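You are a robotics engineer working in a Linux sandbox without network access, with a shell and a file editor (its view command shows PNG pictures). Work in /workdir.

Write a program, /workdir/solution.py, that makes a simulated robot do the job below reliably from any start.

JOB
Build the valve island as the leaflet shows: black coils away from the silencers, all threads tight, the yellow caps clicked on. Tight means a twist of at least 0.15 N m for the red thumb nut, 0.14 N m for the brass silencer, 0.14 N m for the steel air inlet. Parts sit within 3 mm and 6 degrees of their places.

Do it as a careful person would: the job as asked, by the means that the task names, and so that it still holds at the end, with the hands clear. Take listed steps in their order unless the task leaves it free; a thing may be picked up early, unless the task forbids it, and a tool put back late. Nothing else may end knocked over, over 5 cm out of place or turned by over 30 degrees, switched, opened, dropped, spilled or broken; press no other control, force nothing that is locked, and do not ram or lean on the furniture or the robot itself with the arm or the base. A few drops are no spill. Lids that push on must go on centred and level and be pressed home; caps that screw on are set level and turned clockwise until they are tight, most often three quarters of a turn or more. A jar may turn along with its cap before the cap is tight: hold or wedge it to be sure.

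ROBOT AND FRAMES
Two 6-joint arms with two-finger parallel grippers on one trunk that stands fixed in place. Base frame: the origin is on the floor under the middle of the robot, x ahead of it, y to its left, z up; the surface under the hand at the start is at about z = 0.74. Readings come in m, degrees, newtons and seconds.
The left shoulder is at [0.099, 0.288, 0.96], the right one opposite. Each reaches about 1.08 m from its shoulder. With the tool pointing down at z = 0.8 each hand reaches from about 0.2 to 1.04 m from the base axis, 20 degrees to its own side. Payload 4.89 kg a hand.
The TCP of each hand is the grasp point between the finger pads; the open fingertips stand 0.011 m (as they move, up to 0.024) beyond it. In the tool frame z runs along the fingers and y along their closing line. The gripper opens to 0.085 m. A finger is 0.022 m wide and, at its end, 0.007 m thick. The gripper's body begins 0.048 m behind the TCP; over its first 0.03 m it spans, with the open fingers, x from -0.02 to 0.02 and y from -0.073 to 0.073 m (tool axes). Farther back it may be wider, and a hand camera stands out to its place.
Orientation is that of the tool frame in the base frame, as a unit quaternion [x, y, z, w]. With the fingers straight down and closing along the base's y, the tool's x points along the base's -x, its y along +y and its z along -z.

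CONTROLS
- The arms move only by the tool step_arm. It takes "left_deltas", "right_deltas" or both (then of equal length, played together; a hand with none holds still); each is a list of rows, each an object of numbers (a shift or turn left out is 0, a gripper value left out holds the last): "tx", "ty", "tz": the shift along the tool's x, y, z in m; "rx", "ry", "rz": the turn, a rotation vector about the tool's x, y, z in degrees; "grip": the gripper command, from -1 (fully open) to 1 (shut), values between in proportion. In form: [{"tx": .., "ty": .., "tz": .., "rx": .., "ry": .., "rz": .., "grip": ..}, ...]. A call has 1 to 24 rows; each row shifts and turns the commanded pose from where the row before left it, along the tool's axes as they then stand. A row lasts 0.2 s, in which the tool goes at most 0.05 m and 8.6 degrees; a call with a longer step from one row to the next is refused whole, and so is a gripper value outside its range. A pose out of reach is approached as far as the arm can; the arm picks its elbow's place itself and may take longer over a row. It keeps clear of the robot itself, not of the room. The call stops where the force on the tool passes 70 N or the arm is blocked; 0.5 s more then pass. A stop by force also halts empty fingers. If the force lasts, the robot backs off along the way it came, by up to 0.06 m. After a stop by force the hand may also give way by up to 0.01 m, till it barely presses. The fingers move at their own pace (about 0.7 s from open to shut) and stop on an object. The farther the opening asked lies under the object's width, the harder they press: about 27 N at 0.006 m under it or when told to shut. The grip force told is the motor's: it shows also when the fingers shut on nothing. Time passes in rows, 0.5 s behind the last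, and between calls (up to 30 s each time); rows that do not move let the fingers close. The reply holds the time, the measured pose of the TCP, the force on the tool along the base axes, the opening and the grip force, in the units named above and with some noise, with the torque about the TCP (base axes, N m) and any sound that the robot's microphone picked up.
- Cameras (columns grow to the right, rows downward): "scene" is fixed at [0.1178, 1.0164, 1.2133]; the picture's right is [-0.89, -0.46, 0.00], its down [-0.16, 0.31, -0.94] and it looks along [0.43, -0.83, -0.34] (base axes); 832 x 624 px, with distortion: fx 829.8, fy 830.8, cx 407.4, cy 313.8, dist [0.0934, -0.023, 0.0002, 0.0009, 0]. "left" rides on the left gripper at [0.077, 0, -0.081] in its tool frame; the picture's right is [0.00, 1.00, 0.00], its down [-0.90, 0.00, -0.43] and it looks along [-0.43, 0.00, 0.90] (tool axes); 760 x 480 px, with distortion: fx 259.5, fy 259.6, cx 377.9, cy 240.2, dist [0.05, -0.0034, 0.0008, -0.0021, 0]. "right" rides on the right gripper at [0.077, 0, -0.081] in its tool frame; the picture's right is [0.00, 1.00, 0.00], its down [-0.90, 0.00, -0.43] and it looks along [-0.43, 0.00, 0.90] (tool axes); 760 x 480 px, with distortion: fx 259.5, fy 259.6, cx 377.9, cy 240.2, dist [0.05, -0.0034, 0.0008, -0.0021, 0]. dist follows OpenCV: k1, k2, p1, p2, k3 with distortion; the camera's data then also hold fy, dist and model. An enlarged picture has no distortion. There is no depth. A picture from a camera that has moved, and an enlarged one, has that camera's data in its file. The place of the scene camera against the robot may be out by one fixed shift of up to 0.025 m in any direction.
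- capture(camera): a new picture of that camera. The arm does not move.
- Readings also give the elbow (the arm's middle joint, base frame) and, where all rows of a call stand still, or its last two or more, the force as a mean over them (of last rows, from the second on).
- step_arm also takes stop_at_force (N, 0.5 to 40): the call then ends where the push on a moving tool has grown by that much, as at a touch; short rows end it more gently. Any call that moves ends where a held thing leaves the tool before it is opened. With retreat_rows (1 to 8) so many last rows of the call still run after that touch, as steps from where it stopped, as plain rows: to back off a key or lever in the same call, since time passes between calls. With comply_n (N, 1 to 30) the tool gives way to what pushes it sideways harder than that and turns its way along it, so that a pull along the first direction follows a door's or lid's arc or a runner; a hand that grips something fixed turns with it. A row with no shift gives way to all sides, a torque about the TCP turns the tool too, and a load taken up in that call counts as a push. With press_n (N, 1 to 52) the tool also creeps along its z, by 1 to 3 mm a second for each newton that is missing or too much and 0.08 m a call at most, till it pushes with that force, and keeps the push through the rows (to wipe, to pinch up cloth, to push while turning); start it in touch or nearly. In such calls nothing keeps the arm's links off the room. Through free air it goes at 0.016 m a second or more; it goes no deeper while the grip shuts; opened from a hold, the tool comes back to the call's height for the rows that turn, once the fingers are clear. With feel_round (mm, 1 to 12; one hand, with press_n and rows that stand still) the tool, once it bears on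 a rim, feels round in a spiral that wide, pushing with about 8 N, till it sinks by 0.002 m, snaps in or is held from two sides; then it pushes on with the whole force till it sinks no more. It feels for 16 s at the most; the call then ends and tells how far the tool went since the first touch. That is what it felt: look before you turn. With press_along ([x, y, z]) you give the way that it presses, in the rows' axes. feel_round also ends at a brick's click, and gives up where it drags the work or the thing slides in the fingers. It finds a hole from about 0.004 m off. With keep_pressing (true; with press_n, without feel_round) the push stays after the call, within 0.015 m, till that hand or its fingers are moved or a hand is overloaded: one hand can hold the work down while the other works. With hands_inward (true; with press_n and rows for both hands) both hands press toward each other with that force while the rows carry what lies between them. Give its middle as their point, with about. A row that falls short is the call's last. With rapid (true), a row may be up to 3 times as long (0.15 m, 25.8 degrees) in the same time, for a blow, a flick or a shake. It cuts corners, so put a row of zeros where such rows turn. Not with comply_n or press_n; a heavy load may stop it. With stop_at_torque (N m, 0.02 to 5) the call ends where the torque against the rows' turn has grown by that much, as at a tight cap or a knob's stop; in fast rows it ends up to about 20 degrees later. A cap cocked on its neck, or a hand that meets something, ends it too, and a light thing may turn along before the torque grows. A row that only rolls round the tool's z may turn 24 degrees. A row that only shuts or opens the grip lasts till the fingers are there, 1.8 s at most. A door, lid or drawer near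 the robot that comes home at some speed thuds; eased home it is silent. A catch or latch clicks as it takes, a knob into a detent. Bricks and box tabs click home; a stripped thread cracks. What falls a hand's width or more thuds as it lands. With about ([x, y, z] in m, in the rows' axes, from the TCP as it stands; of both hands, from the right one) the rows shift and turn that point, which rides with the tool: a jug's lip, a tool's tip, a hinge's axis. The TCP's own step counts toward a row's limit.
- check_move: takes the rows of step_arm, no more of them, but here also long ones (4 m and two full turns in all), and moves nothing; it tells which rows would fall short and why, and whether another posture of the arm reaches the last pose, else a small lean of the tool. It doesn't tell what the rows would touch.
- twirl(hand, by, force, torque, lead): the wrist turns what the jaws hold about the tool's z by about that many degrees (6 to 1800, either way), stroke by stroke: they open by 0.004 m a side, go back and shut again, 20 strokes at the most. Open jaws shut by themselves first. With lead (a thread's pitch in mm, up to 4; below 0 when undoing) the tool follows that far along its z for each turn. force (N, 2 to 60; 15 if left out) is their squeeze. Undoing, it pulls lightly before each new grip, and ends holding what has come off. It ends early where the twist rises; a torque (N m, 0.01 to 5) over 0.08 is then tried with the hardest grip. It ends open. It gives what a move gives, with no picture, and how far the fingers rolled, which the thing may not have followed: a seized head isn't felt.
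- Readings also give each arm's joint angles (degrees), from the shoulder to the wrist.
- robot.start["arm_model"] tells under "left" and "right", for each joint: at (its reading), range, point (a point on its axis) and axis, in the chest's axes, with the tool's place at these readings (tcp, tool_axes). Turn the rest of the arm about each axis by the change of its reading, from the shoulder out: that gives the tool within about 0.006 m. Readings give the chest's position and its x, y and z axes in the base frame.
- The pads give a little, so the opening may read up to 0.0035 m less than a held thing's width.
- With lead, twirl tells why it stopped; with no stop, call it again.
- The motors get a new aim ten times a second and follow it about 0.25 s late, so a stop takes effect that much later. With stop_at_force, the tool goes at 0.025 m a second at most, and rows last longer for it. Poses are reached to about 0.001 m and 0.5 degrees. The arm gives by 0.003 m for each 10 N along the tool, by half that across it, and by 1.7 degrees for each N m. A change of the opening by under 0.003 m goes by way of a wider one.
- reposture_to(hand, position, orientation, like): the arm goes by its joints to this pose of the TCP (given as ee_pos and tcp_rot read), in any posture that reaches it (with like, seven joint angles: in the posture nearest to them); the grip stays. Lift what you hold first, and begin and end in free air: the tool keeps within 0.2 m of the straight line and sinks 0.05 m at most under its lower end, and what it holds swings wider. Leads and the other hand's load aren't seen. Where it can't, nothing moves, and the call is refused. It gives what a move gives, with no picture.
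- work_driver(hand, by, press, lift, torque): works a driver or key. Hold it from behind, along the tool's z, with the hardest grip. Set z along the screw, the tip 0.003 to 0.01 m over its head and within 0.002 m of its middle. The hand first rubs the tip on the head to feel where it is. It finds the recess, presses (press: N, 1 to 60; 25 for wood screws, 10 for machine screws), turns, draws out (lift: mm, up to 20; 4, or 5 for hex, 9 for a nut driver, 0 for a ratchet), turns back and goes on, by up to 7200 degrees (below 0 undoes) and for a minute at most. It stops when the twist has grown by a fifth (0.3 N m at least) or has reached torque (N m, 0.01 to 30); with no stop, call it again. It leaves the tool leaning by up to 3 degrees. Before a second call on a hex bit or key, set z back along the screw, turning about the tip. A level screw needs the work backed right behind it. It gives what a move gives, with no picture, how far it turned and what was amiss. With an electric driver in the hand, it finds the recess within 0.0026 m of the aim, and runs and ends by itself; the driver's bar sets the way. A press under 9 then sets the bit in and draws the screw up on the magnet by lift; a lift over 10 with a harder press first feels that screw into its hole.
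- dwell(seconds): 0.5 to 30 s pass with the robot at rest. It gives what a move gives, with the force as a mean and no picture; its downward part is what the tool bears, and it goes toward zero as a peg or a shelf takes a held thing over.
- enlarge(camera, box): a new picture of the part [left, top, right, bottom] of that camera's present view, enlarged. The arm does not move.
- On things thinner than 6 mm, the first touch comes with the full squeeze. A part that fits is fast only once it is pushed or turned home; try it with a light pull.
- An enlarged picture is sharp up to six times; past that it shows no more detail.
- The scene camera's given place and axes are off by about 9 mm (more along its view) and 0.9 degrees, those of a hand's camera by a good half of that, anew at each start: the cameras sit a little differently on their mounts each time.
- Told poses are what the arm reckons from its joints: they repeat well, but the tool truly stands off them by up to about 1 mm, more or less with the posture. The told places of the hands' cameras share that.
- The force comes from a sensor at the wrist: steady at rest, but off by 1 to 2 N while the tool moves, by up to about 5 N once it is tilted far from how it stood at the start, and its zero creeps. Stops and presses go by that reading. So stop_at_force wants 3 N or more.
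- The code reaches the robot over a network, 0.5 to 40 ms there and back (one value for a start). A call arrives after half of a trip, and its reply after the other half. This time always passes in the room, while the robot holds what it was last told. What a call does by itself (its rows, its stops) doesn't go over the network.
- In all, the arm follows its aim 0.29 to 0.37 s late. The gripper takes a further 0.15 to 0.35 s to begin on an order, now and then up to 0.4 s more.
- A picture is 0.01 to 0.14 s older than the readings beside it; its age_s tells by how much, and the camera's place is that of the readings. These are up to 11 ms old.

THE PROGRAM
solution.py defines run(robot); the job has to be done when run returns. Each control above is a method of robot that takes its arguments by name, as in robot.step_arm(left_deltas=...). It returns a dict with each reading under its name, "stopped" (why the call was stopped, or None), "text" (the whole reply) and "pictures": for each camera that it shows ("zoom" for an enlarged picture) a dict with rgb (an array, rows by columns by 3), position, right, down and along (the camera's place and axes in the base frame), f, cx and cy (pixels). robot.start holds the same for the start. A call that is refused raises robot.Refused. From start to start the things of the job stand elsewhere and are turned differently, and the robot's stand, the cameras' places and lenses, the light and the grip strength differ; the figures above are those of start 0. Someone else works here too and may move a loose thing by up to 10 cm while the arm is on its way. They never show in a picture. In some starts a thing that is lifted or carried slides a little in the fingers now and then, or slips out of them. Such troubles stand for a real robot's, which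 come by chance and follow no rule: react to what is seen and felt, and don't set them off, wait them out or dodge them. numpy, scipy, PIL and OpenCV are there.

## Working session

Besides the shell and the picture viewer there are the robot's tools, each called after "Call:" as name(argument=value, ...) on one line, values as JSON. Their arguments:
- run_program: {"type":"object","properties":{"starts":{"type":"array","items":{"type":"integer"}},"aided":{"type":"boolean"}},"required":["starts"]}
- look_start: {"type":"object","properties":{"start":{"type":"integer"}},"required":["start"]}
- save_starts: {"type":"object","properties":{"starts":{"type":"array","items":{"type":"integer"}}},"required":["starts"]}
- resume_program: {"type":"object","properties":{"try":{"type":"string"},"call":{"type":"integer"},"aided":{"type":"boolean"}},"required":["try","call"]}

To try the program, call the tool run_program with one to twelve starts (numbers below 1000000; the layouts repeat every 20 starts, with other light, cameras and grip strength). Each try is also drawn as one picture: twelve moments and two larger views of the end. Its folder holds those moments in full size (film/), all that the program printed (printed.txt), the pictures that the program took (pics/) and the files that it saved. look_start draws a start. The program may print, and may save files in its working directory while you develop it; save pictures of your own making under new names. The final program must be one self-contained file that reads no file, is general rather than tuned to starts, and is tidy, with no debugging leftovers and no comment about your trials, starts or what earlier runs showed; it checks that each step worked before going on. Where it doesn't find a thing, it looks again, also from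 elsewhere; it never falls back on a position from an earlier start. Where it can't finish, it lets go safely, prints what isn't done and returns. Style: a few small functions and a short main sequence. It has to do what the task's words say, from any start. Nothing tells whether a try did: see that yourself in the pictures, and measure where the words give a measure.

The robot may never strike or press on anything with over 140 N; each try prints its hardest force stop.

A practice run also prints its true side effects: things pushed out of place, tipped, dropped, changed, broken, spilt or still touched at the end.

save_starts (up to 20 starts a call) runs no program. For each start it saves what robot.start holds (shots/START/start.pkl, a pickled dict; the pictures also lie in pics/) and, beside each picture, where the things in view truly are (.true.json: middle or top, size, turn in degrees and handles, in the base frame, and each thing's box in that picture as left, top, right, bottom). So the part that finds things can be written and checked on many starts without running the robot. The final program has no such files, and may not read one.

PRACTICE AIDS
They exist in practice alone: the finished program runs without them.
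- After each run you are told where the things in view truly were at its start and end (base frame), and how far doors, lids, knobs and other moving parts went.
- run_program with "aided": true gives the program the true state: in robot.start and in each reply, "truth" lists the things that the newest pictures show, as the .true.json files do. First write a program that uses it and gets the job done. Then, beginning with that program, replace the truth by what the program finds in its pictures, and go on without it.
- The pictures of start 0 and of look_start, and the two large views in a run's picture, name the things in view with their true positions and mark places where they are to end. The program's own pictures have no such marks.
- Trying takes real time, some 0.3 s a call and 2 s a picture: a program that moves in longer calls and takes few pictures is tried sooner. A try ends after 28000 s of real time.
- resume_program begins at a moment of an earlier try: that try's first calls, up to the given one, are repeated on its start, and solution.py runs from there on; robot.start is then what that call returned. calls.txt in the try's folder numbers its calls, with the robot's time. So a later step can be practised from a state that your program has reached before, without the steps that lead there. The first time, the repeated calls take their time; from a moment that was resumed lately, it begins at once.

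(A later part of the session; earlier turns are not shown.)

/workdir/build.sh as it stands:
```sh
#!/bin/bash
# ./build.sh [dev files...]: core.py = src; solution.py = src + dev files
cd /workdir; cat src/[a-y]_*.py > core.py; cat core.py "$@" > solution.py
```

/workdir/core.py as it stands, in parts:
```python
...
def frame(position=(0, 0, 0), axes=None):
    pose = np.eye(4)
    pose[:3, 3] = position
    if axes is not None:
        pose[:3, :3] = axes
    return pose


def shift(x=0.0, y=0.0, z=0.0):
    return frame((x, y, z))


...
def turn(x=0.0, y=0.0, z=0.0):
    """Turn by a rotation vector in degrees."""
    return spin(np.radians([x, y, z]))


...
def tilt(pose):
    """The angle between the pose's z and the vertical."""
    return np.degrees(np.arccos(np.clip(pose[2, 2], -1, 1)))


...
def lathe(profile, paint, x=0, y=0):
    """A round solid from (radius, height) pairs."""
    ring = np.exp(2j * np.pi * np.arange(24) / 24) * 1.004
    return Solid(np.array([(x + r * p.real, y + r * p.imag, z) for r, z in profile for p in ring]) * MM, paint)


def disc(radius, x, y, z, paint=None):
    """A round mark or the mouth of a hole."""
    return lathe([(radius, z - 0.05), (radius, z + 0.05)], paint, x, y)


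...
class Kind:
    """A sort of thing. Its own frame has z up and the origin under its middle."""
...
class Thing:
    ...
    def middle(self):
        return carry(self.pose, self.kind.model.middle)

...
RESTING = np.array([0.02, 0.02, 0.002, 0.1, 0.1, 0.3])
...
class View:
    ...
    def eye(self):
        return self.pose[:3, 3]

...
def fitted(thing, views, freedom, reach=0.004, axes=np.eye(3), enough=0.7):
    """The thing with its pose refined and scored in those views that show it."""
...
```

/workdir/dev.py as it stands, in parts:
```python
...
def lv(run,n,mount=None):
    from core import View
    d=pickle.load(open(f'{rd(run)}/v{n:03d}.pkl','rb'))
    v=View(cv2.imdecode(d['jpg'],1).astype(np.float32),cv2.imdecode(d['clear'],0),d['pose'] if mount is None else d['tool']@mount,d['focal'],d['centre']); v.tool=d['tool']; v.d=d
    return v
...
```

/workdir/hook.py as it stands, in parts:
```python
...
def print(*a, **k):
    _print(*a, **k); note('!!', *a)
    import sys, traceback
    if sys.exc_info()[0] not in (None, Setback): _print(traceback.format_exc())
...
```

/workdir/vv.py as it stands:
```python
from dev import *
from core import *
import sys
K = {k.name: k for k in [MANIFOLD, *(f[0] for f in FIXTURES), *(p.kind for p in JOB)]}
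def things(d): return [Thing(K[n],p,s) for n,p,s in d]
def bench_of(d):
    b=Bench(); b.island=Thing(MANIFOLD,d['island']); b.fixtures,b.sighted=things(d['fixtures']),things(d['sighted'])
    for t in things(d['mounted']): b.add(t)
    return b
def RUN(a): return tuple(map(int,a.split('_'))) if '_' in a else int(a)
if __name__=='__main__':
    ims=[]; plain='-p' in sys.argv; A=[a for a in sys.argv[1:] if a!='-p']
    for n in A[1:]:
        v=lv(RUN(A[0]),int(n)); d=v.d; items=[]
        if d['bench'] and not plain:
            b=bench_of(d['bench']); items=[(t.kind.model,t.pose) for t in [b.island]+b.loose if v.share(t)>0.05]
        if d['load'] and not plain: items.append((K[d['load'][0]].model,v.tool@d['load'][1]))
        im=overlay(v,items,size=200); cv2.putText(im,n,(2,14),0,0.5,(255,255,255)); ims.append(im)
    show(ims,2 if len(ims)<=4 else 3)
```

Call:
run_program(starts=[1,3,8,9,10,15])

```text
start 1: the program ran to its end; ended at 2478 s after 1437 calls; force stops 0; side effects: none; picture: runs/026_start1/film.png
truly, at the start (base frame, m): valve manifold middle [0.599, 0.14, 0.785], turned -90.0 degrees; green gasket middle [0.615, 0.52, 0.759], turned -90.0 degrees; blue vacuum valve middle [0.847, 0.531, 0.759], turned 3.0 degrees; green gasket middle [0.615, 0.47, 0.759], turned -90.0 degrees; red blow-off valve middle [0.762, 0.233, 0.759], turned -164.0 degrees; green gasket middle [0.615, 0.42, 0.759], turned -90.0 degrees; grey blanking block middle [0.671, 0.622, 0.755], turned 111.0 degrees; green gasket middle [0.615, 0.37, 0.759], turned -90.0 degrees; blue vacuum valve middle [0.577, 0.622, 0.759], turned -20.0 degrees; green gasket middle [0.615, 0.32, 0.759], turned -90.0 degrees; red blow-off valve middle [0.769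, 0.438, 0.767], turned -144.0 degrees; teal clamp bar middle [0.848, -0.245, 0.746], turned 90.0 degrees; yellow signal cap middle [0.656, -0.363, 0.752], turned -25.0 degrees; yellow signal cap middle [0.562, -0.093, 0.76], turned -120.0 degrees; yellow signal cap middle [0.702, 0.067, 0.752], turned -149.0 degrees; yellow signal cap middle [0.672, -0.154, 0.76], turned -115.0 degrees
truly, at the end (base frame, m): valve manifold middle [0.598, 0.141, 0.785], turned -91.0 degrees; green gasket middle [0.625, 0.212, 0.77], turned -90.0 degrees; blue vacuum valve middle [0.624, 0.105, 0.792], turned -91.0 degrees; green gasket middle [0.624, 0.176, 0.77], turned -90.0 degrees; red blow-off valve middle [0.623, 0.069, 0.792], turned -91.0 degrees; green gasket middle [0.624, 0.14, 0.77], turned -90.0 degrees; grey blanking block middle [0.624, 0.14, 0.788], turned 89.0 degrees; green gasket middle [0.624, 0.069, 0.77], turned 89.0 degrees; blue vacuum valve middle [0.625, 0.212, 0.792], turned -91.0 degrees; green gasket middle [0.624, 0.105, 0.77], turned -91.0 degrees; red blow-off valve middle [0.625, 0.176, 0.792], turned -90.0 degrees; teal clamp bar middle [0.612, 0.141, 0.809], turned 89.0 degrees; yellow signal cap middle [0.656, -0.363, 0.752], turned -25.0 degrees; yellow signal cap middle [0.562, -0.093, 0.76], turned -120.0 degrees; yellow signal cap middle [0.702, 0.067, 0.752], turned -149.0 degrees; yellow signal cap middle [0.672, -0.154, 0.76], turned -115.0 degrees
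Setback: dropped on purpose.
Setback: dropped on purpose.
Setback: dropped on purpose.
Setback: dropped on purpose.
Setback: dropped on purpose.
Setback: dropped on purpose.
Setback: dropped on purpose.
Setback: dropped on purpose.
Setback: dropped on purpose.
Setback: dropped on purpose.
Setback: dropped on purpose.
Setback: dropped on purpose.
Setback: dropped on purpose.
Setback: dropped on purpose.
Setback: dropped on purpose.
Setback: the thumb nut does not go on.
Setback: the thumb nut does not go on.
Setback: the thumb nut does not go on.
Setback: the thumb nut does not go on.
Setback: the thumb nut does not go on.
Setback: the thumb nut does not go on.
Setback: the thumb nut does not go on.
Setback: the thumb nut does not go on.
Setback: the thumb nut does not go on.
Not done: put on a thumb nut.
Not done: run a thumb nut down.
Not done: put on a thumb nut.
Not done: run a thumb nut down.
Not done: tighten the thumb nuts.
Not done: put on a signal cap.
Not done: put on a signal cap.
Not done: put on a signal cap.
Not done: put on a signal cap.

start 3: the program ran to its end; ended at 934 s after 469 calls; force stops 0; side effects: none; picture: runs/026_start3/film.png
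truly, at the start (base frame, m): valve manifold middle [0.786, 0.072, 0.785], turned 170.0 degrees; green gasket middle [0.715, 0.42, 0.759], turned -90.0 degrees; blue vacuum valve middle [0.526, 0.233, 0.759], turned 5.0 degrees; green gasket middle [0.715, 0.37, 0.759], turned -90.0 degrees; red blow-off valve middle [0.897, 0.277, 0.759], turned 1.0 degrees; green gasket middle [0.715, 0.32, 0.759], turned -90.0 degrees; grey blanking block middle [0.8, 0.491, 0.755], turned 79.0 degrees; green gasket middle [0.715, 0.27, 0.759], turned -90.0 degrees; blue vacuum valve middle [0.71, 0.482, 0.759], turned 98.0 degrees; green gasket middle [0.715, 0.22, 0.759], turned -90.0 degrees; red blow-off valve middle [0.829, 0.379, 0.767], turned -137.0 degrees; teal clamp bar middle [0.798, -0.429, 0.751], turned -56.0 degrees; yellow signal cap middle [0.915, -0.178, 0.76], turned 7.0 degrees; yellow signal cap middle [0.573, 0.059, 0.752], turned -173.0 degrees; yellow signal cap middle [0.644, -0.259, 0.752], turned 6.0 degrees; yellow signal cap middle [0.863, -0.21, 0.76], turned -8.0 degrees
truly, at the end (base frame, m): valve manifold middle [0.786, 0.073, 0.785], turned 170.0 degrees; green gasket middle [0.715, 0.42, 0.759], turned -90.0 degrees; blue vacuum valve middle [0.526, 0.233, 0.759], turned 5.0 degrees; green gasket middle [0.715, 0.37, 0.759], turned -90.0 degrees; red blow-off valve middle [0.897, 0.277, 0.759], turned 1.0 degrees; green gasket middle [0.715, 0.32, 0.759], turned -90.0 degrees; grey blanking block middle [0.8, 0.491, 0.755], turned 79.0 degrees; green gasket middle [0.715, 0.27, 0.759], turned -90.0 degrees; blue vacuum valve middle [0.71, 0.482, 0.759], turned 98.0 degrees; green gasket middle [0.715, 0.22, 0.759], turned -90.0 degrees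; red blow-off valve middle [0.829, 0.379, 0.767], turned -137.0 degrees; teal clamp bar middle [0.798, -0.429, 0.751], turned -56.0 degrees; yellow signal cap middle [0.915, -0.178, 0.76], turned 7.0 degrees; yellow signal cap middle [0.573, 0.059, 0.752], turned -173.0 degrees; yellow signal cap middle [0.644, -0.259, 0.752], turned 6.0 degrees; yellow signal cap middle [0.863, -0.21, 0.76], turned -8.0 degrees
Setback: the jaws missed the silencer.
Setback: dropped on purpose.
Setback: dropped on purpose.
Setback: no air inlet is to be seen.
Setback: no air inlet is to be seen.
Setback: no air inlet is to be seen.
Setback: no air inlet is to be seen.
Setback: no air inlet is to be seen.
Setback: no air inlet is to be seen.
Setback: no air inlet is to be seen.
Setback: no air inlet is to be seen.
Setback: no air inlet is to be seen.
Not done: put on a air inlet.
Not done: tighten a air inlet.
Not done: put on a silencer.
Not done: tighten a silencer.
Not done: put on a gasket.
Not done: put on a gasket.
Not done: put on a gasket.
Not done: put on a gasket.
Not done: put on a gasket.
Not done: put on a blue valve.
Not done: put on a red valve.
Not done: put on a blanking block.
Not done: put on a blue valve.
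Not done: put on a red valve.
Not done: put on a clamp bar.
Not done: put on a thumb nut.
Not done: run a thumb nut down.
Not done: put on a thumb nut.
Not done: run a thumb nut down.
Not done: tighten the thumb nuts.
Not done: put on a signal cap.
Not done: put on a signal cap.
Not done: put on a signal cap.
Not done: put on a signal cap.

start 8: the program ran to its end; ended at 1620 s after 871 calls; force stops 0; side effects: none; picture: runs/026_start8/film.png
truly, at the start (base frame, m): valve manifold middle [0.689, -0.018, 0.785], turned -85.0 degrees; green gasket middle [0.665, 0.37, 0.759], turned -90.0 degrees; blue vacuum valve middle [0.684, 0.482, 0.759], turned 116.0 degrees; green gasket middle [0.665, 0.32, 0.759], turned -90.0 degrees; red blow-off valve middle [0.881, 0.161, 0.759], turned -177.0 degrees; green gasket middle [0.665, 0.27, 0.759], turned -90.0 degrees; grey blanking block middle [0.893, 0.352, 0.755], turned -57.0 degrees; green gasket middle [0.665, 0.22, 0.759], turned -90.0 degrees; blue vacuum valve middle [0.884, 0.426, 0.759], turned 107.0 degrees; green gasket middle [0.665, 0.17, 0.759], turned -90.0 degrees; red blow-off valve middle [0.749, 0.333, 0.767], turned -46.0 degrees; teal clamp bar middle [0.707, -0.415, 0.752], turned -12.0 degrees; yellow signal cap middle [0.669, -0.252, 0.76], turned 157.0 degrees; yellow signal cap middle [0.84, -0.051, 0.752], turned -5.0 degrees; yellow signal cap middle [0.553, -0.255, 0.752], turned -93.0 degrees; yellow signal cap middle [0.591, -0.262, 0.752], turned 94.0 degrees
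truly, at the end (base frame, m): valve manifold middle [0.687, -0.018, 0.785], turned -85.0 degrees; green gasket middle [0.719, -0.087, 0.77], turned -85.0 degrees; blue vacuum valve middle [0.716, -0.051, 0.792], turned -86.0 degrees; green gasket middle [0.716, -0.052, 0.77], turned 95.0 degrees; red blow-off valve middle [0.738, 0.157, 0.758], turned -45.0 degrees; green gasket middle [0.711, 0.02, 0.77], turned -85.0 degrees; grey blanking block middle [0.714, -0.016, 0.788], turned -85.0 degrees; green gasket middle [0.707, 0.056, 0.77], turned -86.0 degrees; blue vacuum valve middle [0.708, 0.056, 0.792], turned -85.0 degrees; green gasket middle [0.713, -0.016, 0.77], turned -85.0 degrees; red blow-off valve middle [0.71, 0.02, 0.792], turned -85.0 degrees; teal clamp bar middle [0.707, -0.415, 0.752], turned -12.0 degrees; yellow signal cap middle [0.669, -0.252, 0.76], turned 157.0 degrees; yellow signal cap middle [0.84, -0.051, 0.752], turned -5.0 degrees; yellow signal cap middle [0.553, -0.255, 0.752], turned -93.0 degrees; yellow signal cap middle [0.591, -0.262, 0.752], turned 94.0 degrees
Setback: dropped on purpose.
Setback: dropped on purpose.
Setback: dropped on purpose.
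Setback: the silencer slipped out of the left hand.
Setback: dropped on purpose.
Setback: dropped on purpose.
Setback: dropped on purpose.
Setback: dropped on purpose.
Setback: dropped on purpose.
Setback: dropped on purpose.
Setback: dropped on purpose.
Setback: no grip on the red valve leaves room for the hand.
Setback: dropped on purpose.
Setback: the jaws missed the blue valve.
Setback: dropped on purpose.
Setback: no grip on the red valve leaves room for the hand.
Setback: no grip on the red valve leaves room for the hand.
Setback: no grip on the red valve leaves room for the hand.
Setback: no grip on the red valve leaves room for the hand.
Setback: no grip on the red valve leaves room for the hand.
Setback: no grip on the red valve leaves room for the hand.
Setback: no grip on the red valve leaves room for the hand.
Setback: no grip on the red valve leaves room for the hand.
Setback: no grip on the red valve leaves room for the hand.
Setback: no grip on the red valve leaves room for the hand.
Not done: put on a red valve.
Not done: put on a clamp bar.
Not done: put on a thumb nut.
Not done: run a thumb nut down.
Not done: put on a thumb nut.
Not done: run a thumb nut down.
Not done: tighten the thumb nuts.
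Not done: put on a signal cap.
Not done: put on a signal cap.
Not done: put on a signal cap.
Not done: put on a signal cap.

start 9: the program ran to its end; ended at 1782 s after 977 calls; force stops 0; side effects: none; picture: runs/026_start9/film.png
truly, at the start (base frame, m): valve manifold middle [0.599, 0.123, 0.785], turned -28.0 degrees; green gasket middle [0.615, 0.52, 0.759], turned -90.0 degrees; blue vacuum valve middle [0.484, 0.521, 0.759], turned 147.0 degrees; green gasket middle [0.615, 0.47, 0.759], turned -90.0 degrees; red blow-off valve middle [0.708, 0.556, 0.765], turned -60.0 degrees; green gasket middle [0.615, 0.42, 0.759], turned -90.0 degrees; grey blanking block middle [0.817, 0.576, 0.755], turned 27.0 degrees; green gasket middle [0.615, 0.37, 0.759], turned -90.0 degrees; blue vacuum valve middle [0.845, 0.437, 0.759], turned -166.0 degrees; green gasket middle [0.615, 0.32, 0.759], turned -90.0 degrees; red blow-off valve middle [0.739, 0.413, 0.767], turned -92.0 degrees; teal clamp bar middle [0.825, -0.238, 0.754], turned 145.0 degrees; yellow signal cap middle [0.811, 0.133, 0.752], turned 112.0 degrees; yellow signal cap middle [0.592, -0.177, 0.76], turned 76.0 degrees; yellow signal cap middle [0.715, -0.363, 0.752], turned 111.0 degrees; yellow signal cap middle [0.649, -0.165, 0.76], turned 108.0 degrees
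truly, at the end (base frame, m): valve manifold middle [0.598, 0.123, 0.785], turned -28.0 degrees; green gasket middle [0.61, 0.146, 0.77], turned -28.0 degrees; blue vacuum valve middle [0.626, 0.236, 0.75], turned -45.0 degrees; green gasket middle [0.579, 0.163, 0.77], turned -28.0 degrees; red blow-off valve middle [0.708, 0.556, 0.765], turned -60.0 degrees; green gasket middle [0.674, 0.112, 0.77], turned -28.0 degrees; grey blanking block middle [0.61, 0.146, 0.788], turned -28.0 degrees; green gasket middle [0.642, 0.13, 0.77], turned -28.0 degrees; blue vacuum valve middle [0.546, 0.18, 0.792], turned -28.0 degrees; green gasket middle [0.547, 0.18, 0.77], turned 152.0 degrees; red blow-off valve middle [0.578, 0.163, 0.792], turned -28.0 degrees; teal clamp bar middle [0.825, -0.238, 0.754], turned 145.0 degrees; yellow signal cap middle [0.811, 0.133, 0.752], turned 112.0 degrees; yellow signal cap middle [0.592, -0.177, 0.76], turned 76.0 degrees; yellow signal cap middle [0.715, -0.363, 0.752], turned 111.0 degrees; yellow signal cap middle [0.649, -0.165, 0.76], turned 108.0 degrees
Setback: the manifold is not where it seemed to be.
Setback: the manifold is not where it seemed to be.
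Setback: the manifold is not where it seemed to be.
Setback: the jaws missed the silencer.
Setback: dropped on purpose.
Setback: dropped on purpose.
Setback: dropped on purpose.
Setback: dropped on purpose.
Setback: dropped on purpose.
Setback: dropped on purpose.
Setback: dropped on purpose.
Setback: dropped on purpose.
Setback: dropped on purpose.
Setback: dropped on purpose.
Setback: dropped on purpose.
Setback: dropped on purpose.
Setback: the blue valve slipped out of the left hand.
Setback: no grip on the blue valve leaves room for the hand.
Setback: no grip on the blue valve leaves room for the hand.
Setback: no grip on the blue valve leaves room for the hand.
Setback: no grip on the blue valve leaves room for the hand.
Setback: no grip on the blue valve leaves room for the hand.
Setback: no grip on the blue valve leaves room for the hand.
Setback: no grip on the blue valve leaves room for the hand.
Setback: no grip on the blue valve leaves room for the hand.
Not done: put on a blue valve.
Not done: put on a red valve.
Not done: put on a clamp bar.
Not done: put on a thumb nut.
Not done: run a thumb nut down.
Not done: put on a thumb nut.
Not done: run a thumb nut down.
Not done: tighten the thumb nuts.
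Not done: put on a signal cap.
Not done: put on a signal cap.
Not done: put on a signal cap.
Not done: put on a signal cap.

start 10: the program ran to its end; ended at 1182 s after 667 calls; force stops 0; side effects: none; picture: runs/026_start10/film.png
truly, at the start (base frame, m): valve manifold middle [0.681, 0.142, 0.785], turned -92.0 degrees; green gasket middle [0.667, 0.512, 0.759], turned -89.0 degrees; blue vacuum valve middle [0.8, 0.383, 0.767], turned -169.0 degrees; green gasket middle [0.668, 0.462, 0.759], turned -89.0 degrees; red blow-off valve middle [0.858, 0.577, 0.759], turned -169.0 degrees; green gasket middle [0.668, 0.412, 0.759], turned -89.0 degrees; grey blanking block middle [0.858, 0.468, 0.76], turned -113.0 degrees; green gasket middle [0.669, 0.362, 0.759], turned -89.0 degrees; blue vacuum valve middle [0.474, 0.34, 0.759], turned -57.0 degrees; green gasket middle [0.67, 0.312, 0.759], turned -89.0 degrees; red blow-off valve middle [0.638, 0.579, 0.759], turned 81.0 degrees; teal clamp bar middle [0.822, -0.222, 0.754], turned -176.0 degrees; yellow signal cap middle [0.862, 0.088, 0.752], turned -3.0 degrees; yellow signal cap middle [0.851, -0.125, 0.76], turned -161.0 degrees; yellow signal cap middle [0.547, -0.028, 0.752], turned -167.0 degrees; yellow signal cap middle [0.676, -0.196, 0.76], turned 78.0 degrees
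truly, at the end (base frame, m): valve manifold middle [0.68, 0.142, 0.785], turned -92.0 degrees; green gasket middle [0.706, 0.141, 0.77], turned 88.0 degrees; blue vacuum valve middle [0.709, 0.213, 0.792], turned -92.0 degrees; green gasket middle [0.703, 0.069, 0.77], turned 88.0 degrees; red blow-off valve middle [0.683, 0.559, 0.75], turned 130.0 degrees; green gasket middle [0.704, 0.105, 0.77], turned -93.0 degrees; grey blanking block middle [0.928, 0.413, 0.755], turned -130.0 degrees; green gasket middle [0.708, 0.213, 0.77], turned -93.0 degrees; blue vacuum valve middle [0.474, 0.34, 0.759], turned -57.0 degrees; green gasket middle [0.708, 0.177, 0.77], turned -92.0 degrees; red blow-off valve middle [0.708, 0.177, 0.792], turned -93.0 degrees; teal clamp bar middle [0.822, -0.222, 0.754], turned -176.0 degrees; yellow signal cap middle [0.862, 0.088, 0.752], turned -3.0 degrees; yellow signal cap middle [0.851, -0.125, 0.76], turned -161.0 degrees; yellow signal cap middle [0.547, -0.028, 0.752], turned -167.0 degrees; yellow signal cap middle [0.676, -0.196, 0.76], turned 78.0 degrees
ne 1433, in mount
    plan = choose(hands, bench, part)
  File "solution.py", line 1265, in choose
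    things = [seen for seen in inspect(hand, bench, spot, kind.model.radius + 0.035, yaw) if seen.kind is kind]
                               ~~~~~~~^^^^^^^^^^^^^^^^^^^^^^^^^^^^^^^^^^^^^^^^^^^^^^^^^^^
  File "solution.py", line 1232, in inspect
    return bench.update(views[::-1])
           ~~~~~~~~~~~~^^^^^^^^^^^^^
  File "solution.py", line 936, in update
    self.admit(max((identify(kind, spot, views, floor) for kind in kinds), key=likelihood))
               ~~~^^^^^^^^^^^^^^^^^^^^^^^^^^^^^^^^^^^^^^^^^^^^^^^^^^^^^^^^^^^^^^^^^^^^^^^^
  File "solution.py", line 936, in <genexpr>
    self.admit(max((identify(kind, spot, views, floor) for kind in kinds), key=likelihood))
                    ~~~~~~~~^^^^^^^^^^^^^^^^^^^^^^^^^^
  File "solution.py", line 639, in identify
    found = max((fitted(Thing(kind, pose), views, RESTING, 4 * pixel) for pose in poses), key=likelihood)
  File "solution.py", line 639, in <genexpr>
    found = max((fitted(Thing(kind, pose), views, RESTING, 4 * pixel) for pose in poses), key=likelihood)
                 ~~~~~~^^^^^^^^^^^^^^^^^^^^^^^^^^^^^^^^^^^^^^^^^^^^^^
  File "solution.py", line 675, in fitted
    pose = refine(thing.kind.model, thing.pose, views, freedom, reach, axes)
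  File "solution.py", line 524, in refine
    offset, plain = view.edge_offsets(points, across, reach)
                    ~~~~~~~~~~~~~~~~~^^^^^^^^^^^^^^^^^^^^^^^
  File "solution.py", line 507, in edge_offsets
    colours = self.colours(points[:, None] + across[:, None] * steps[:, None])
  File "solution.py", line 485, in colours
    return self.sample(self.rgb, points)
           ~~~~~~~~~~~^^^^^^^^^^^^^^^^^^
  File "solution.py", line 475, in sample
    return cv2.remap(image, pixels, None, cv2.INTER_LINEAR).reshape(points.shape[:-1] + image.shape[2:])
           ~~~~~~~~~^^^^^^^^^^^^^^^^^^^^^^^^^^^^^^^^^^^^^^^
cv2.error: OpenCV(4.12.0) /io/opencv/modules/imgproc/src/imgwarp.cpp:1703: error: (-215:Assertion failed) !_map1.empty() in function 'remap'


Not done: put on a blanking block.
Not done: put on a blue valve.
Not done: put on a red valve.
Not done: put on a clamp bar.
Not done: put on a thumb nut.
Not done: run a thumb nut down.
Not done: put on a thumb nut.
Not done: run a thumb nut down.
Not done: tighten the thumb nuts.
Not done: put on a signal cap.
Not done: put on a signal cap.
Not done: put on a signal cap.
Not done: put on a signal cap.

start 15: the program ran to its end; ended at 1898 s after 1022 calls; force stops 0; side effects: none; picture: runs/026_start15/film.png
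truly, at the start (base frame, m): valve manifold middle [0.472, -0.029, 0.785], turned -99.0 degrees; green gasket middle [0.559, 0.367, 0.759], turned -93.0 degrees; blue vacuum valve middle [0.755, 0.337, 0.764], turned -98.0 degrees; green gasket middle [0.557, 0.317, 0.759], turned -93.0 degrees; red blow-off valve middle [0.697, 0.221, 0.767], turned -120.0 degrees; green gasket middle [0.554, 0.267, 0.759], turned -93.0 degrees; grey blanking block middle [0.42, 0.356, 0.755], turned 112.0 degrees; green gasket middle [0.552, 0.217, 0.759], turned -93.0 degrees; blue vacuum valve middle [0.68, 0.428, 0.759], turned 59.0 degrees; green gasket middle [0.549, 0.167, 0.759], turned -93.0 degrees; red blow-off valve middle [0.757, 0.075, 0.759], turned -92.0 degrees; teal clamp bar middle [0.624, -0.347, 0.754], turned 169.0 degrees; yellow signal cap middle [0.691, -0.076, 0.752], turned -61.0 degrees; yellow signal cap middle [0.773, -0.114, 0.752], turned -104.0 degrees; yellow signal cap middle [0.557, -0.427, 0.752], turned 21.0 degrees; yellow signal cap middle [0.651, -0.296, 0.76], turned 2.0 degrees
truly, at the end (base frame, m): valve manifold middle [0.471, -0.029, 0.785], turned -99.0 degrees; green gasket middle [0.491, -0.069, 0.77], turned -99.0 degrees; blue vacuum valve middle [0.601, -0.061, 0.75], turned 131.0 degrees; green gasket middle [0.497, -0.033, 0.77], turned -99.0 degrees; red blow-off valve middle [0.502, 0.003, 0.792], turned -99.0 degrees; green gasket middle [0.486, -0.104, 0.77], turned 81.0 degrees; grey blanking block middle [0.497, -0.033, 0.788], turned 81.0 degrees; green gasket middle [0.501, 0.003, 0.77], turned -98.0 degrees; blue vacuum valve middle [0.508, 0.038, 0.792], turned -99.0 degrees; green gasket middle [0.508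, 0.039, 0.77], turned -99.0 degrees; red blow-off valve middle [0.608, 0.032, 0.759], turned -92.0 degrees; teal clamp bar middle [0.624, -0.347, 0.754], turned 169.0 degrees; yellow signal cap middle [0.691, -0.076, 0.752], turned -61.0 degrees; yellow signal cap middle [0.773, -0.114, 0.752], turned -104.0 degrees; yellow signal cap middle [0.557, -0.427, 0.752], turned 21.0 degrees; yellow signal cap middle [0.651, -0.296, 0.76], turned 2.0 degrees
Setback: dropped on purpose.
Setback: dropped on purpose.
Setback: dropped on purpose.
Setback: dropped on purpose.
Setback: dropped on purpose.
Setback: dropped on purpose.
Setback: dropped on purpose.
Setback: dropped on purpose.
Setback: dropped on purpose.
Setback: dropped on purpose.
Setback: dropped on purpose.
Setback: dropped on purpose.
Setback: the blue valve slipped out of the left hand.
Setback: the left arm fell short: None.
Setback: the left arm fell short: None.
Setback: the left arm fell short: None.
Setback: the left arm fell short: None.
Setback: the left arm fell short: None.
Setback: the left arm fell short: None.
Setback: the left arm fell short: None.
Setback: the left arm fell short: None.
Setback: the left arm fell short: None.
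Not done: put on a blue valve.
Not done: put on a red valve.
Not done: put on a clamp bar.
Not done: put on a thumb nut.
Not done: run a thumb nut down.
Not done: put on a thumb nut.
Not done: run a thumb nut down.
Not done: tighten the thumb nuts.
Not done: put on a signal cap.
Not done: put on a signal cap.
Not done: put on a signal cap.
Not done: put on a signal cap.
```

```bash
cd /workdir; ./build.sh; cat cpl.py dev.py | head -70; echo; echo "#### 9"; head -12 runs/026_start9/notes.txt | cut -c1-150; echo "#### 1"; grep -n -m1 -A22 'step 14' runs/026_start1/notes.txt | cut -c1-150
```

```text
from vv import *
def cp(run,n):
    d=pickle.load(open(f'{rd(run)}/cp{n}.pkl','rb')); hands=[]
    for h in d['hands']:
        hand=Hand.__new__(Hand); hand.failed_grips=[]; vars(hand).update(h); hand.load=h['load'] and Thing(K[h['load'][0]],h['load'][1]); hands.append(hand)
    return hands,bench_of(d['bench'])
def listing(ts): print(' | '.join(f'{t.kind.name} {(t.middle * 1e3).round(1)} t{tilt(t.pose):.0f} {t.score:.2f}' for t in ts))
import pickle, glob, json, numpy as np, cv2
from scipy.spatial.transform import Rotation as Rot
np.set_printoptions(precision=4, suppress=True, linewidth=170)
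RUNS={int(d.split('start')[1]):d for d in glob.glob('/workdir/runs/00[67]_start*')}
def load(s,name): return pickle.load(open(f'{RUNS[s]}/{name}.pkl','rb'))
def truth(s):
    T={}
    for c in ['scene','right','left']:
        for t in json.load(open(f'/workdir/shots/{s%20}/pics/000_{c}.true.json'))['things']:
            T[(t['name'],tuple(t['centre']))]=t
    return list(T.values())
def grid(ims,cols):
    H=max(i.shape[0] for i in ims);W=max(i.shape[1] for i in ims)
    ims=[np.pad(i,((0,H-i.shape[0]+2),(0,W-i.shape[1]+2),(0,0))) for i in ims]
    while len(ims)%cols: ims.append(np.zeros_like(ims[0]))
    return np.vstack([np.hstack(ims[i:i+cols]) for i in range(0,len(ims),cols)])
def show(ims,cols,name='t'): cv2.imwrite(f'/workdir/view/{name}.png',grid([np.clip(i,0,255).astype(np.uint8) for i in ims],cols)[:,:,::-1])

def overlay(view, items, centre=None, half=None, size=300):
    """items: (model,pose); crop around centre"""
    im=np.clip(view.rgb,0,255).astype(np.uint8); k=1; o=np.zeros(2)
    if centre is not None:
        c=view.project(np.array(centre)); h=half/view.pixel_size(np.array(centre)); k=size/(2*h); o=c-h
        im=cv2.warpAffine(im,np.array([[k,0,-k*o[0]],[0,k,-k*o[1]]]),(size,size),flags=cv2.INTER_CUBIC)
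    im=np.ascontiguousarray(im)
    for m,T in items:
        P,_,_=m.outline(T,view.eye,3000)
        for (u,v),s in zip((view.project(P)-o)*k,view.shows(P)):
            if 0<=u<im.shape[1]-1 and 0<=v<im.shape[0]-1: im[int(round(v)):int(round(v))+1+(size>250),int(round(u)):int(round(u))+1+(size>250)]=(0,255,0) if s else (255,0,255)
    return im

def overviews(s,sides=('left','right')):
    from t1 import mk
    cal=pickle.load(open('/workdir/calibs.pkl','rb')); out=[]
    for side in sides:
        for i in range(4):
            v=mk(load(s,f'o_{side}{i}')); v.pose=v.told@cal[s,side][0]; out.append(v)
    return out,cal[s,'left'][1]

def lv(run,n,mount=None):
    from core import View
    d=pickle.load(open(f'{rd(run)}/v{n:03d}.pkl','rb'))
    v=View(cv2.imdecode(d['jpg'],1).astype(np.float32),cv2.imdecode(d['clear'],0),d['pose'] if mount is None else d['tool']@mount,d['focal'],d['centre']); v.tool=d['tool']; v.d=d
    return v
def rd(run):
    if isinstance(run,tuple): return f'/workdir/runs/{run[0]:03d}_start{run[1]}'
    return glob.glob(f'/workdir/runs/{run:03d}_start*')[0]

#### 9
find 0.9 [ 3.61 -0.47  0.  ] -0.25
!! Setback: the manifold is not where it seemed to be.
find 0.9 [ 3.74 -0.78  0.  ] -0.31
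!! Setback: the manifold is not where it seemed to be.
find 0.9 [ 3.8  -0.34  0.  ] -0.21
!! Setback: the manifold is not where it seemed to be.
find 0.89 [ 3.66 -0.79 -0.  ] -0.24
find 0.81 [0.09 1.42 0.  ] -0.23
== cp186 t=316 cpu=77 v83 step 0 silencer
take left v84 [794.02  67.28 755.19] t0 s0.79 w24/38 slant 0 
!! Setback: the jaws missed the silencer.
refind 0.9 [-0.59 -0.22  0.  ] -0.06
#### 1
152:== cp919 t=1699 cpu=303 v176 step 14 thumb nut
153-take right v177 [520.9  -36.87 745.46] t1 s0.92 w24/38 slant 0 
154-DROP thumb nut row 4/11 open 0
155-!! Setback: dropped on purpose.
156-refind 0.61 [ 0.29 -0.48  0.  ] -0.01
157-== cp938 t=1728 cpu=305 v179 step 14 thumb nut
158-take left v182 [563.38 160.66 770.88] t0 s0.79 w24/29 slant 15 STAGE
159-take left v184 [499.84 319.83 743.58] t0 s0.77 w24/38 slant 0 
160-aim v185 load 0.73 [0.25 0.   0.2 ] pitch -0.5 island 0.83 [0.15 1.43] 0.02
161-left [ 0.26  0.2  -3.47] False CAUGHT
162-aim v186 load 0.72 [-0.31  0.    0.41] pitch -0.3 island 0.78 [-0.26 -0.1 ] 0.01
163-left [-0.27 -0.3  -3.48] False CAUGHT
164-aim v187 load 0.75 [-0.12  0.02  0.16] pitch 0.1 island 0.83 [0.24 0.08] 0.01
165-left [ 0.59 -0.08 -2.43] False CAUGHT
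166-aim v188 load 0.71 [-0.07  0.03  0.1 ] pitch 0.2 island 0.81 [-0.51  0.15] 0.11
167-left [-0.21  0.43 -2.65] False CAUGHT
168-!! Setback: the thumb nut does not go on.
169-refind 0.71 [-0.35  0.03  0.  ] 0.02
170-== cp1012 t=1896 cpu=384 v190 step 14 thumb nut
171-take left v191 [460.07 140.62 743.89] t0 s0.78 w24/38 slant 0 
172-aim v192 load 0.72 [0.7  0.01 0.69] pitch -0.5 island 0.87 [ 0.49 -0.  ] -0.02
173-left [-0.53  0.23 -3.45] False CAUGHT
174-aim v193 load 0.68 [-0.18 -0.    0.26] pitch 0.1 island 0.78 [-0.04 -0.28] -0.01
```

```bash
cd /workdir && python vv.py 26_1 181 182 184 185 191 192
```

```text
(no output)
```

View /workdir/view/t.png

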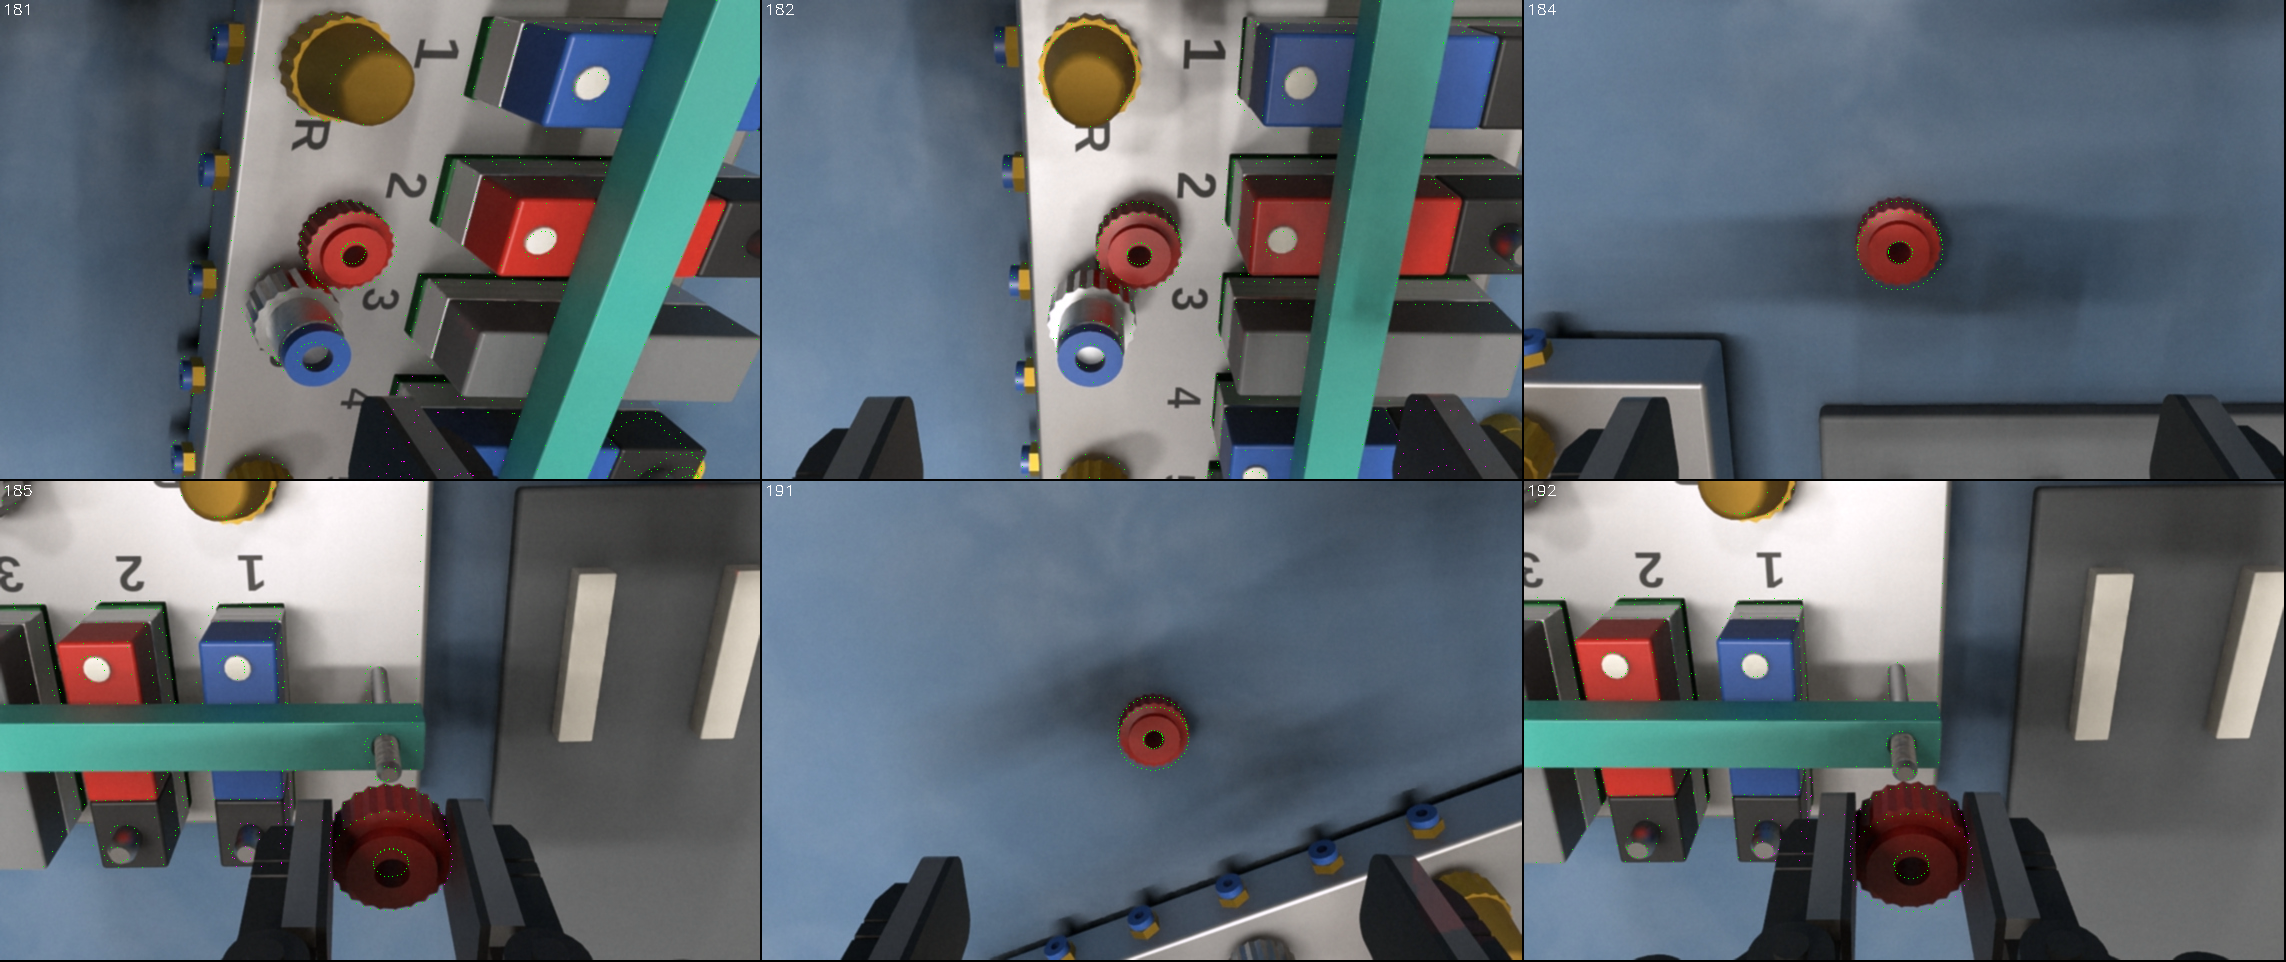

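```bash
cd /workdir && cat > t24.py <<'E'
from vv import *
np.set_printoptions(precision=1, suppress=True)
def nut(r,h): return Kind("thumb nut", [lathe([(11.7, h), (11.7, 12.9)], "red"), lathe([(r, 0), (r, h)], "red"), disc(3.3, 0, 0, 12.9), disc(3.3, 0, 0, 0)], "red", (), 0)
cases=[((26,1),184,(499.84,319.83,746.5)),((26,1),191,(460.07,140.62,746.5)),((26,1),182,(563.38,160.66,774.5)),((26,1),177,(520.9,-36.87,746.5))]
for run,n,m in cases:
    views=[lv(run,n),lv(run,n-1)]
    for rest in (np.eye(4),turn(x=180)):
        o=''
        for r,h in ((7,4),(7.5,4),(8,4),(8.5,4),(8,3),(8,5)):
            k=nut(r,h); p=frame(np.array(m)*1e-3)@rest@shift(z=-6.45e-3)
            f=fitted(Thing(k,p),views,RESTING,0.004); o+=f' r{r}/{h}: {f.score:.2f} dz{f.middle[2]*1e3-m[2]:.1f}'
        print(n,round(tilt(rest)),o)
E
python t24.py
```

```text
184 0  r7/4: 0.77 dz-2.8 r7.5/4: 0.77 dz-2.8 r8/4: 0.77 dz-2.8 r8.5/4: 0.77 dz-2.8 r8/3: 0.76 dz-2.7 r8/5: 0.76 dz-2.5
184 180  r7/4: 0.73 dz-0.1 r7.5/4: 0.75 dz-0.1 r8/4: 0.83 dz-0.1 r8.5/4: 0.87 dz-0.2 r8/3: 0.83 dz-0.8 r8/5: 0.82 dz0.6
191 0  r7/4: 0.78 dz-2.7 r7.5/4: 0.78 dz-2.7 r8/4: 0.78 dz-2.7 r8.5/4: 0.78 dz-2.7 r8/3: 0.75 dz-2.4 r8/5: 0.78 dz-2.1
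191 180  r7/4: 0.72 dz0.2 r7.5/4: 0.77 dz0.3 r8/4: 0.84 dz0.3 r8.5/4: 0.89 dz0.2 r8/3: 0.82 dz-0.5 r8/5: 0.84 dz0.8
182 0  r7/4: 0.79 dz-2.6 r7.5/4: 0.79 dz-2.6 r8/4: 0.79 dz-2.6 r8.5/4: 0.79 dz-2.6 r8/3: 0.74 dz-2.1 r8/5: 0.75 dz-2.4
182 180  r7/4: 0.73 dz-0.1 r7.5/4: 0.75 dz-0.2 r8/4: 0.87 dz-0.1 r8.5/4: 0.92 dz-0.2 r8/3: 0.83 dz-0.8 r8/5: 0.85 dz0.8
177 0  r7/4: 0.93 dz-1.1 r7.5/4: 0.93 dz-1.1 r8/4: 0.93 dz-1.1 r8.5/4: 0.93 dz-1.1 r8/3: 0.92 dz-1.1 r8/5: 0.90 dz-0.9
177 180  r7/4: 0.55 dz1.9 r7.5/4: 0.53 dz1.9 r8/4: 0.53 dz1.9 r8.5/4: 0.52 dz2.0 r8/3: 0.55 dz1.2 r8/5: 0.50 dz1.9
```

```bash
cd /workdir && sed -i 's/(7,4),(7.5,4),(8,4),(8.5,4),(8,3),(8,5)/(8.3,4),(8.5,4),(8.7,4),(9,4),(8.6,3.6),(8.6,4.4)/' t24.py && python t24.py | grep ' 180 '; grep -n -m1 -A14 'step 1 ' runs/026_start3/notes.txt | cut -c1-150; python vv.py 26_3 $(grep -m1 -A1 'step 1 ' runs/026_start3/notes.txt | head -1 | sed 's/.* v\([0-9]*\) .*/\1/' | awk '{print $1+1,$1+2,$1+3,$1+4,$1+5,$1+6}')
```

```text
184 180  r8.3/4: 0.87 dz-0.1 r8.5/4: 0.87 dz-0.2 r8.7/4: 0.87 dz-0.2 r9/4: 0.84 dz-0.0 r8.6/3.6: 0.89 dz-0.4 r8.6/4.4: 0.87 dz-0.1
191 180  r8.3/4: 0.88 dz0.3 r8.5/4: 0.89 dz0.2 r8.7/4: 0.88 dz0.3 r9/4: 0.86 dz0.3 r8.6/3.6: 0.89 dz0.0 r8.6/4.4: 0.88 dz0.5
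182 180  r8.3/4: 0.92 dz-0.0 r8.5/4: 0.92 dz-0.2 r8.7/4: 0.92 dz-0.3 r9/4: 0.88 dz-0.0 r8.6/3.6: 0.93 dz-0.4 r8.6/4.4: 0.91 dz-0.1
177 180  r8.3/4: 0.51 dz1.8 r8.5/4: 0.52 dz2.0 r8.7/4: 0.53 dz1.9 r9/4: 0.53 dz2.0 r8.6/3.6: 0.53 dz1.7 r8.6/4.4: 0.53 dz2.2
19:== cp175 t=348 cpu=71 v44 step 1 air inlet
20-take right v45 [ 713.14 -231.82  761.66] t0 s0.78 w24/38 slant 0 
21-DROP air inlet row 6/13 open 0
22-!! Setback: dropped on purpose.
23-refind 0.73 [-0.98 -0.87  0.  ] -0.0
24-== cp195 t=387 cpu=78 v47 step 1 air inlet
25-!! Setback: no air inlet is to be seen.
26-refind 0.8 [0.69 0.44 0.  ] 0.05
27-== cp239 t=471 cpu=112 v64 step 1 air inlet
28-!! Setback: no air inlet is to be seen.
29-refind 0.75 [0.03 0.21 0.  ] -0.01
30-== cp268 t=534 cpu=139 v77 step 1 air inlet
31-!! Setback: no air inlet is to be seen.
32-refind 0.73 [0.41 0.21 0.  ] 0.01
33-== cp297 t=594 cpu=163 v90 step 1 air inlet
```

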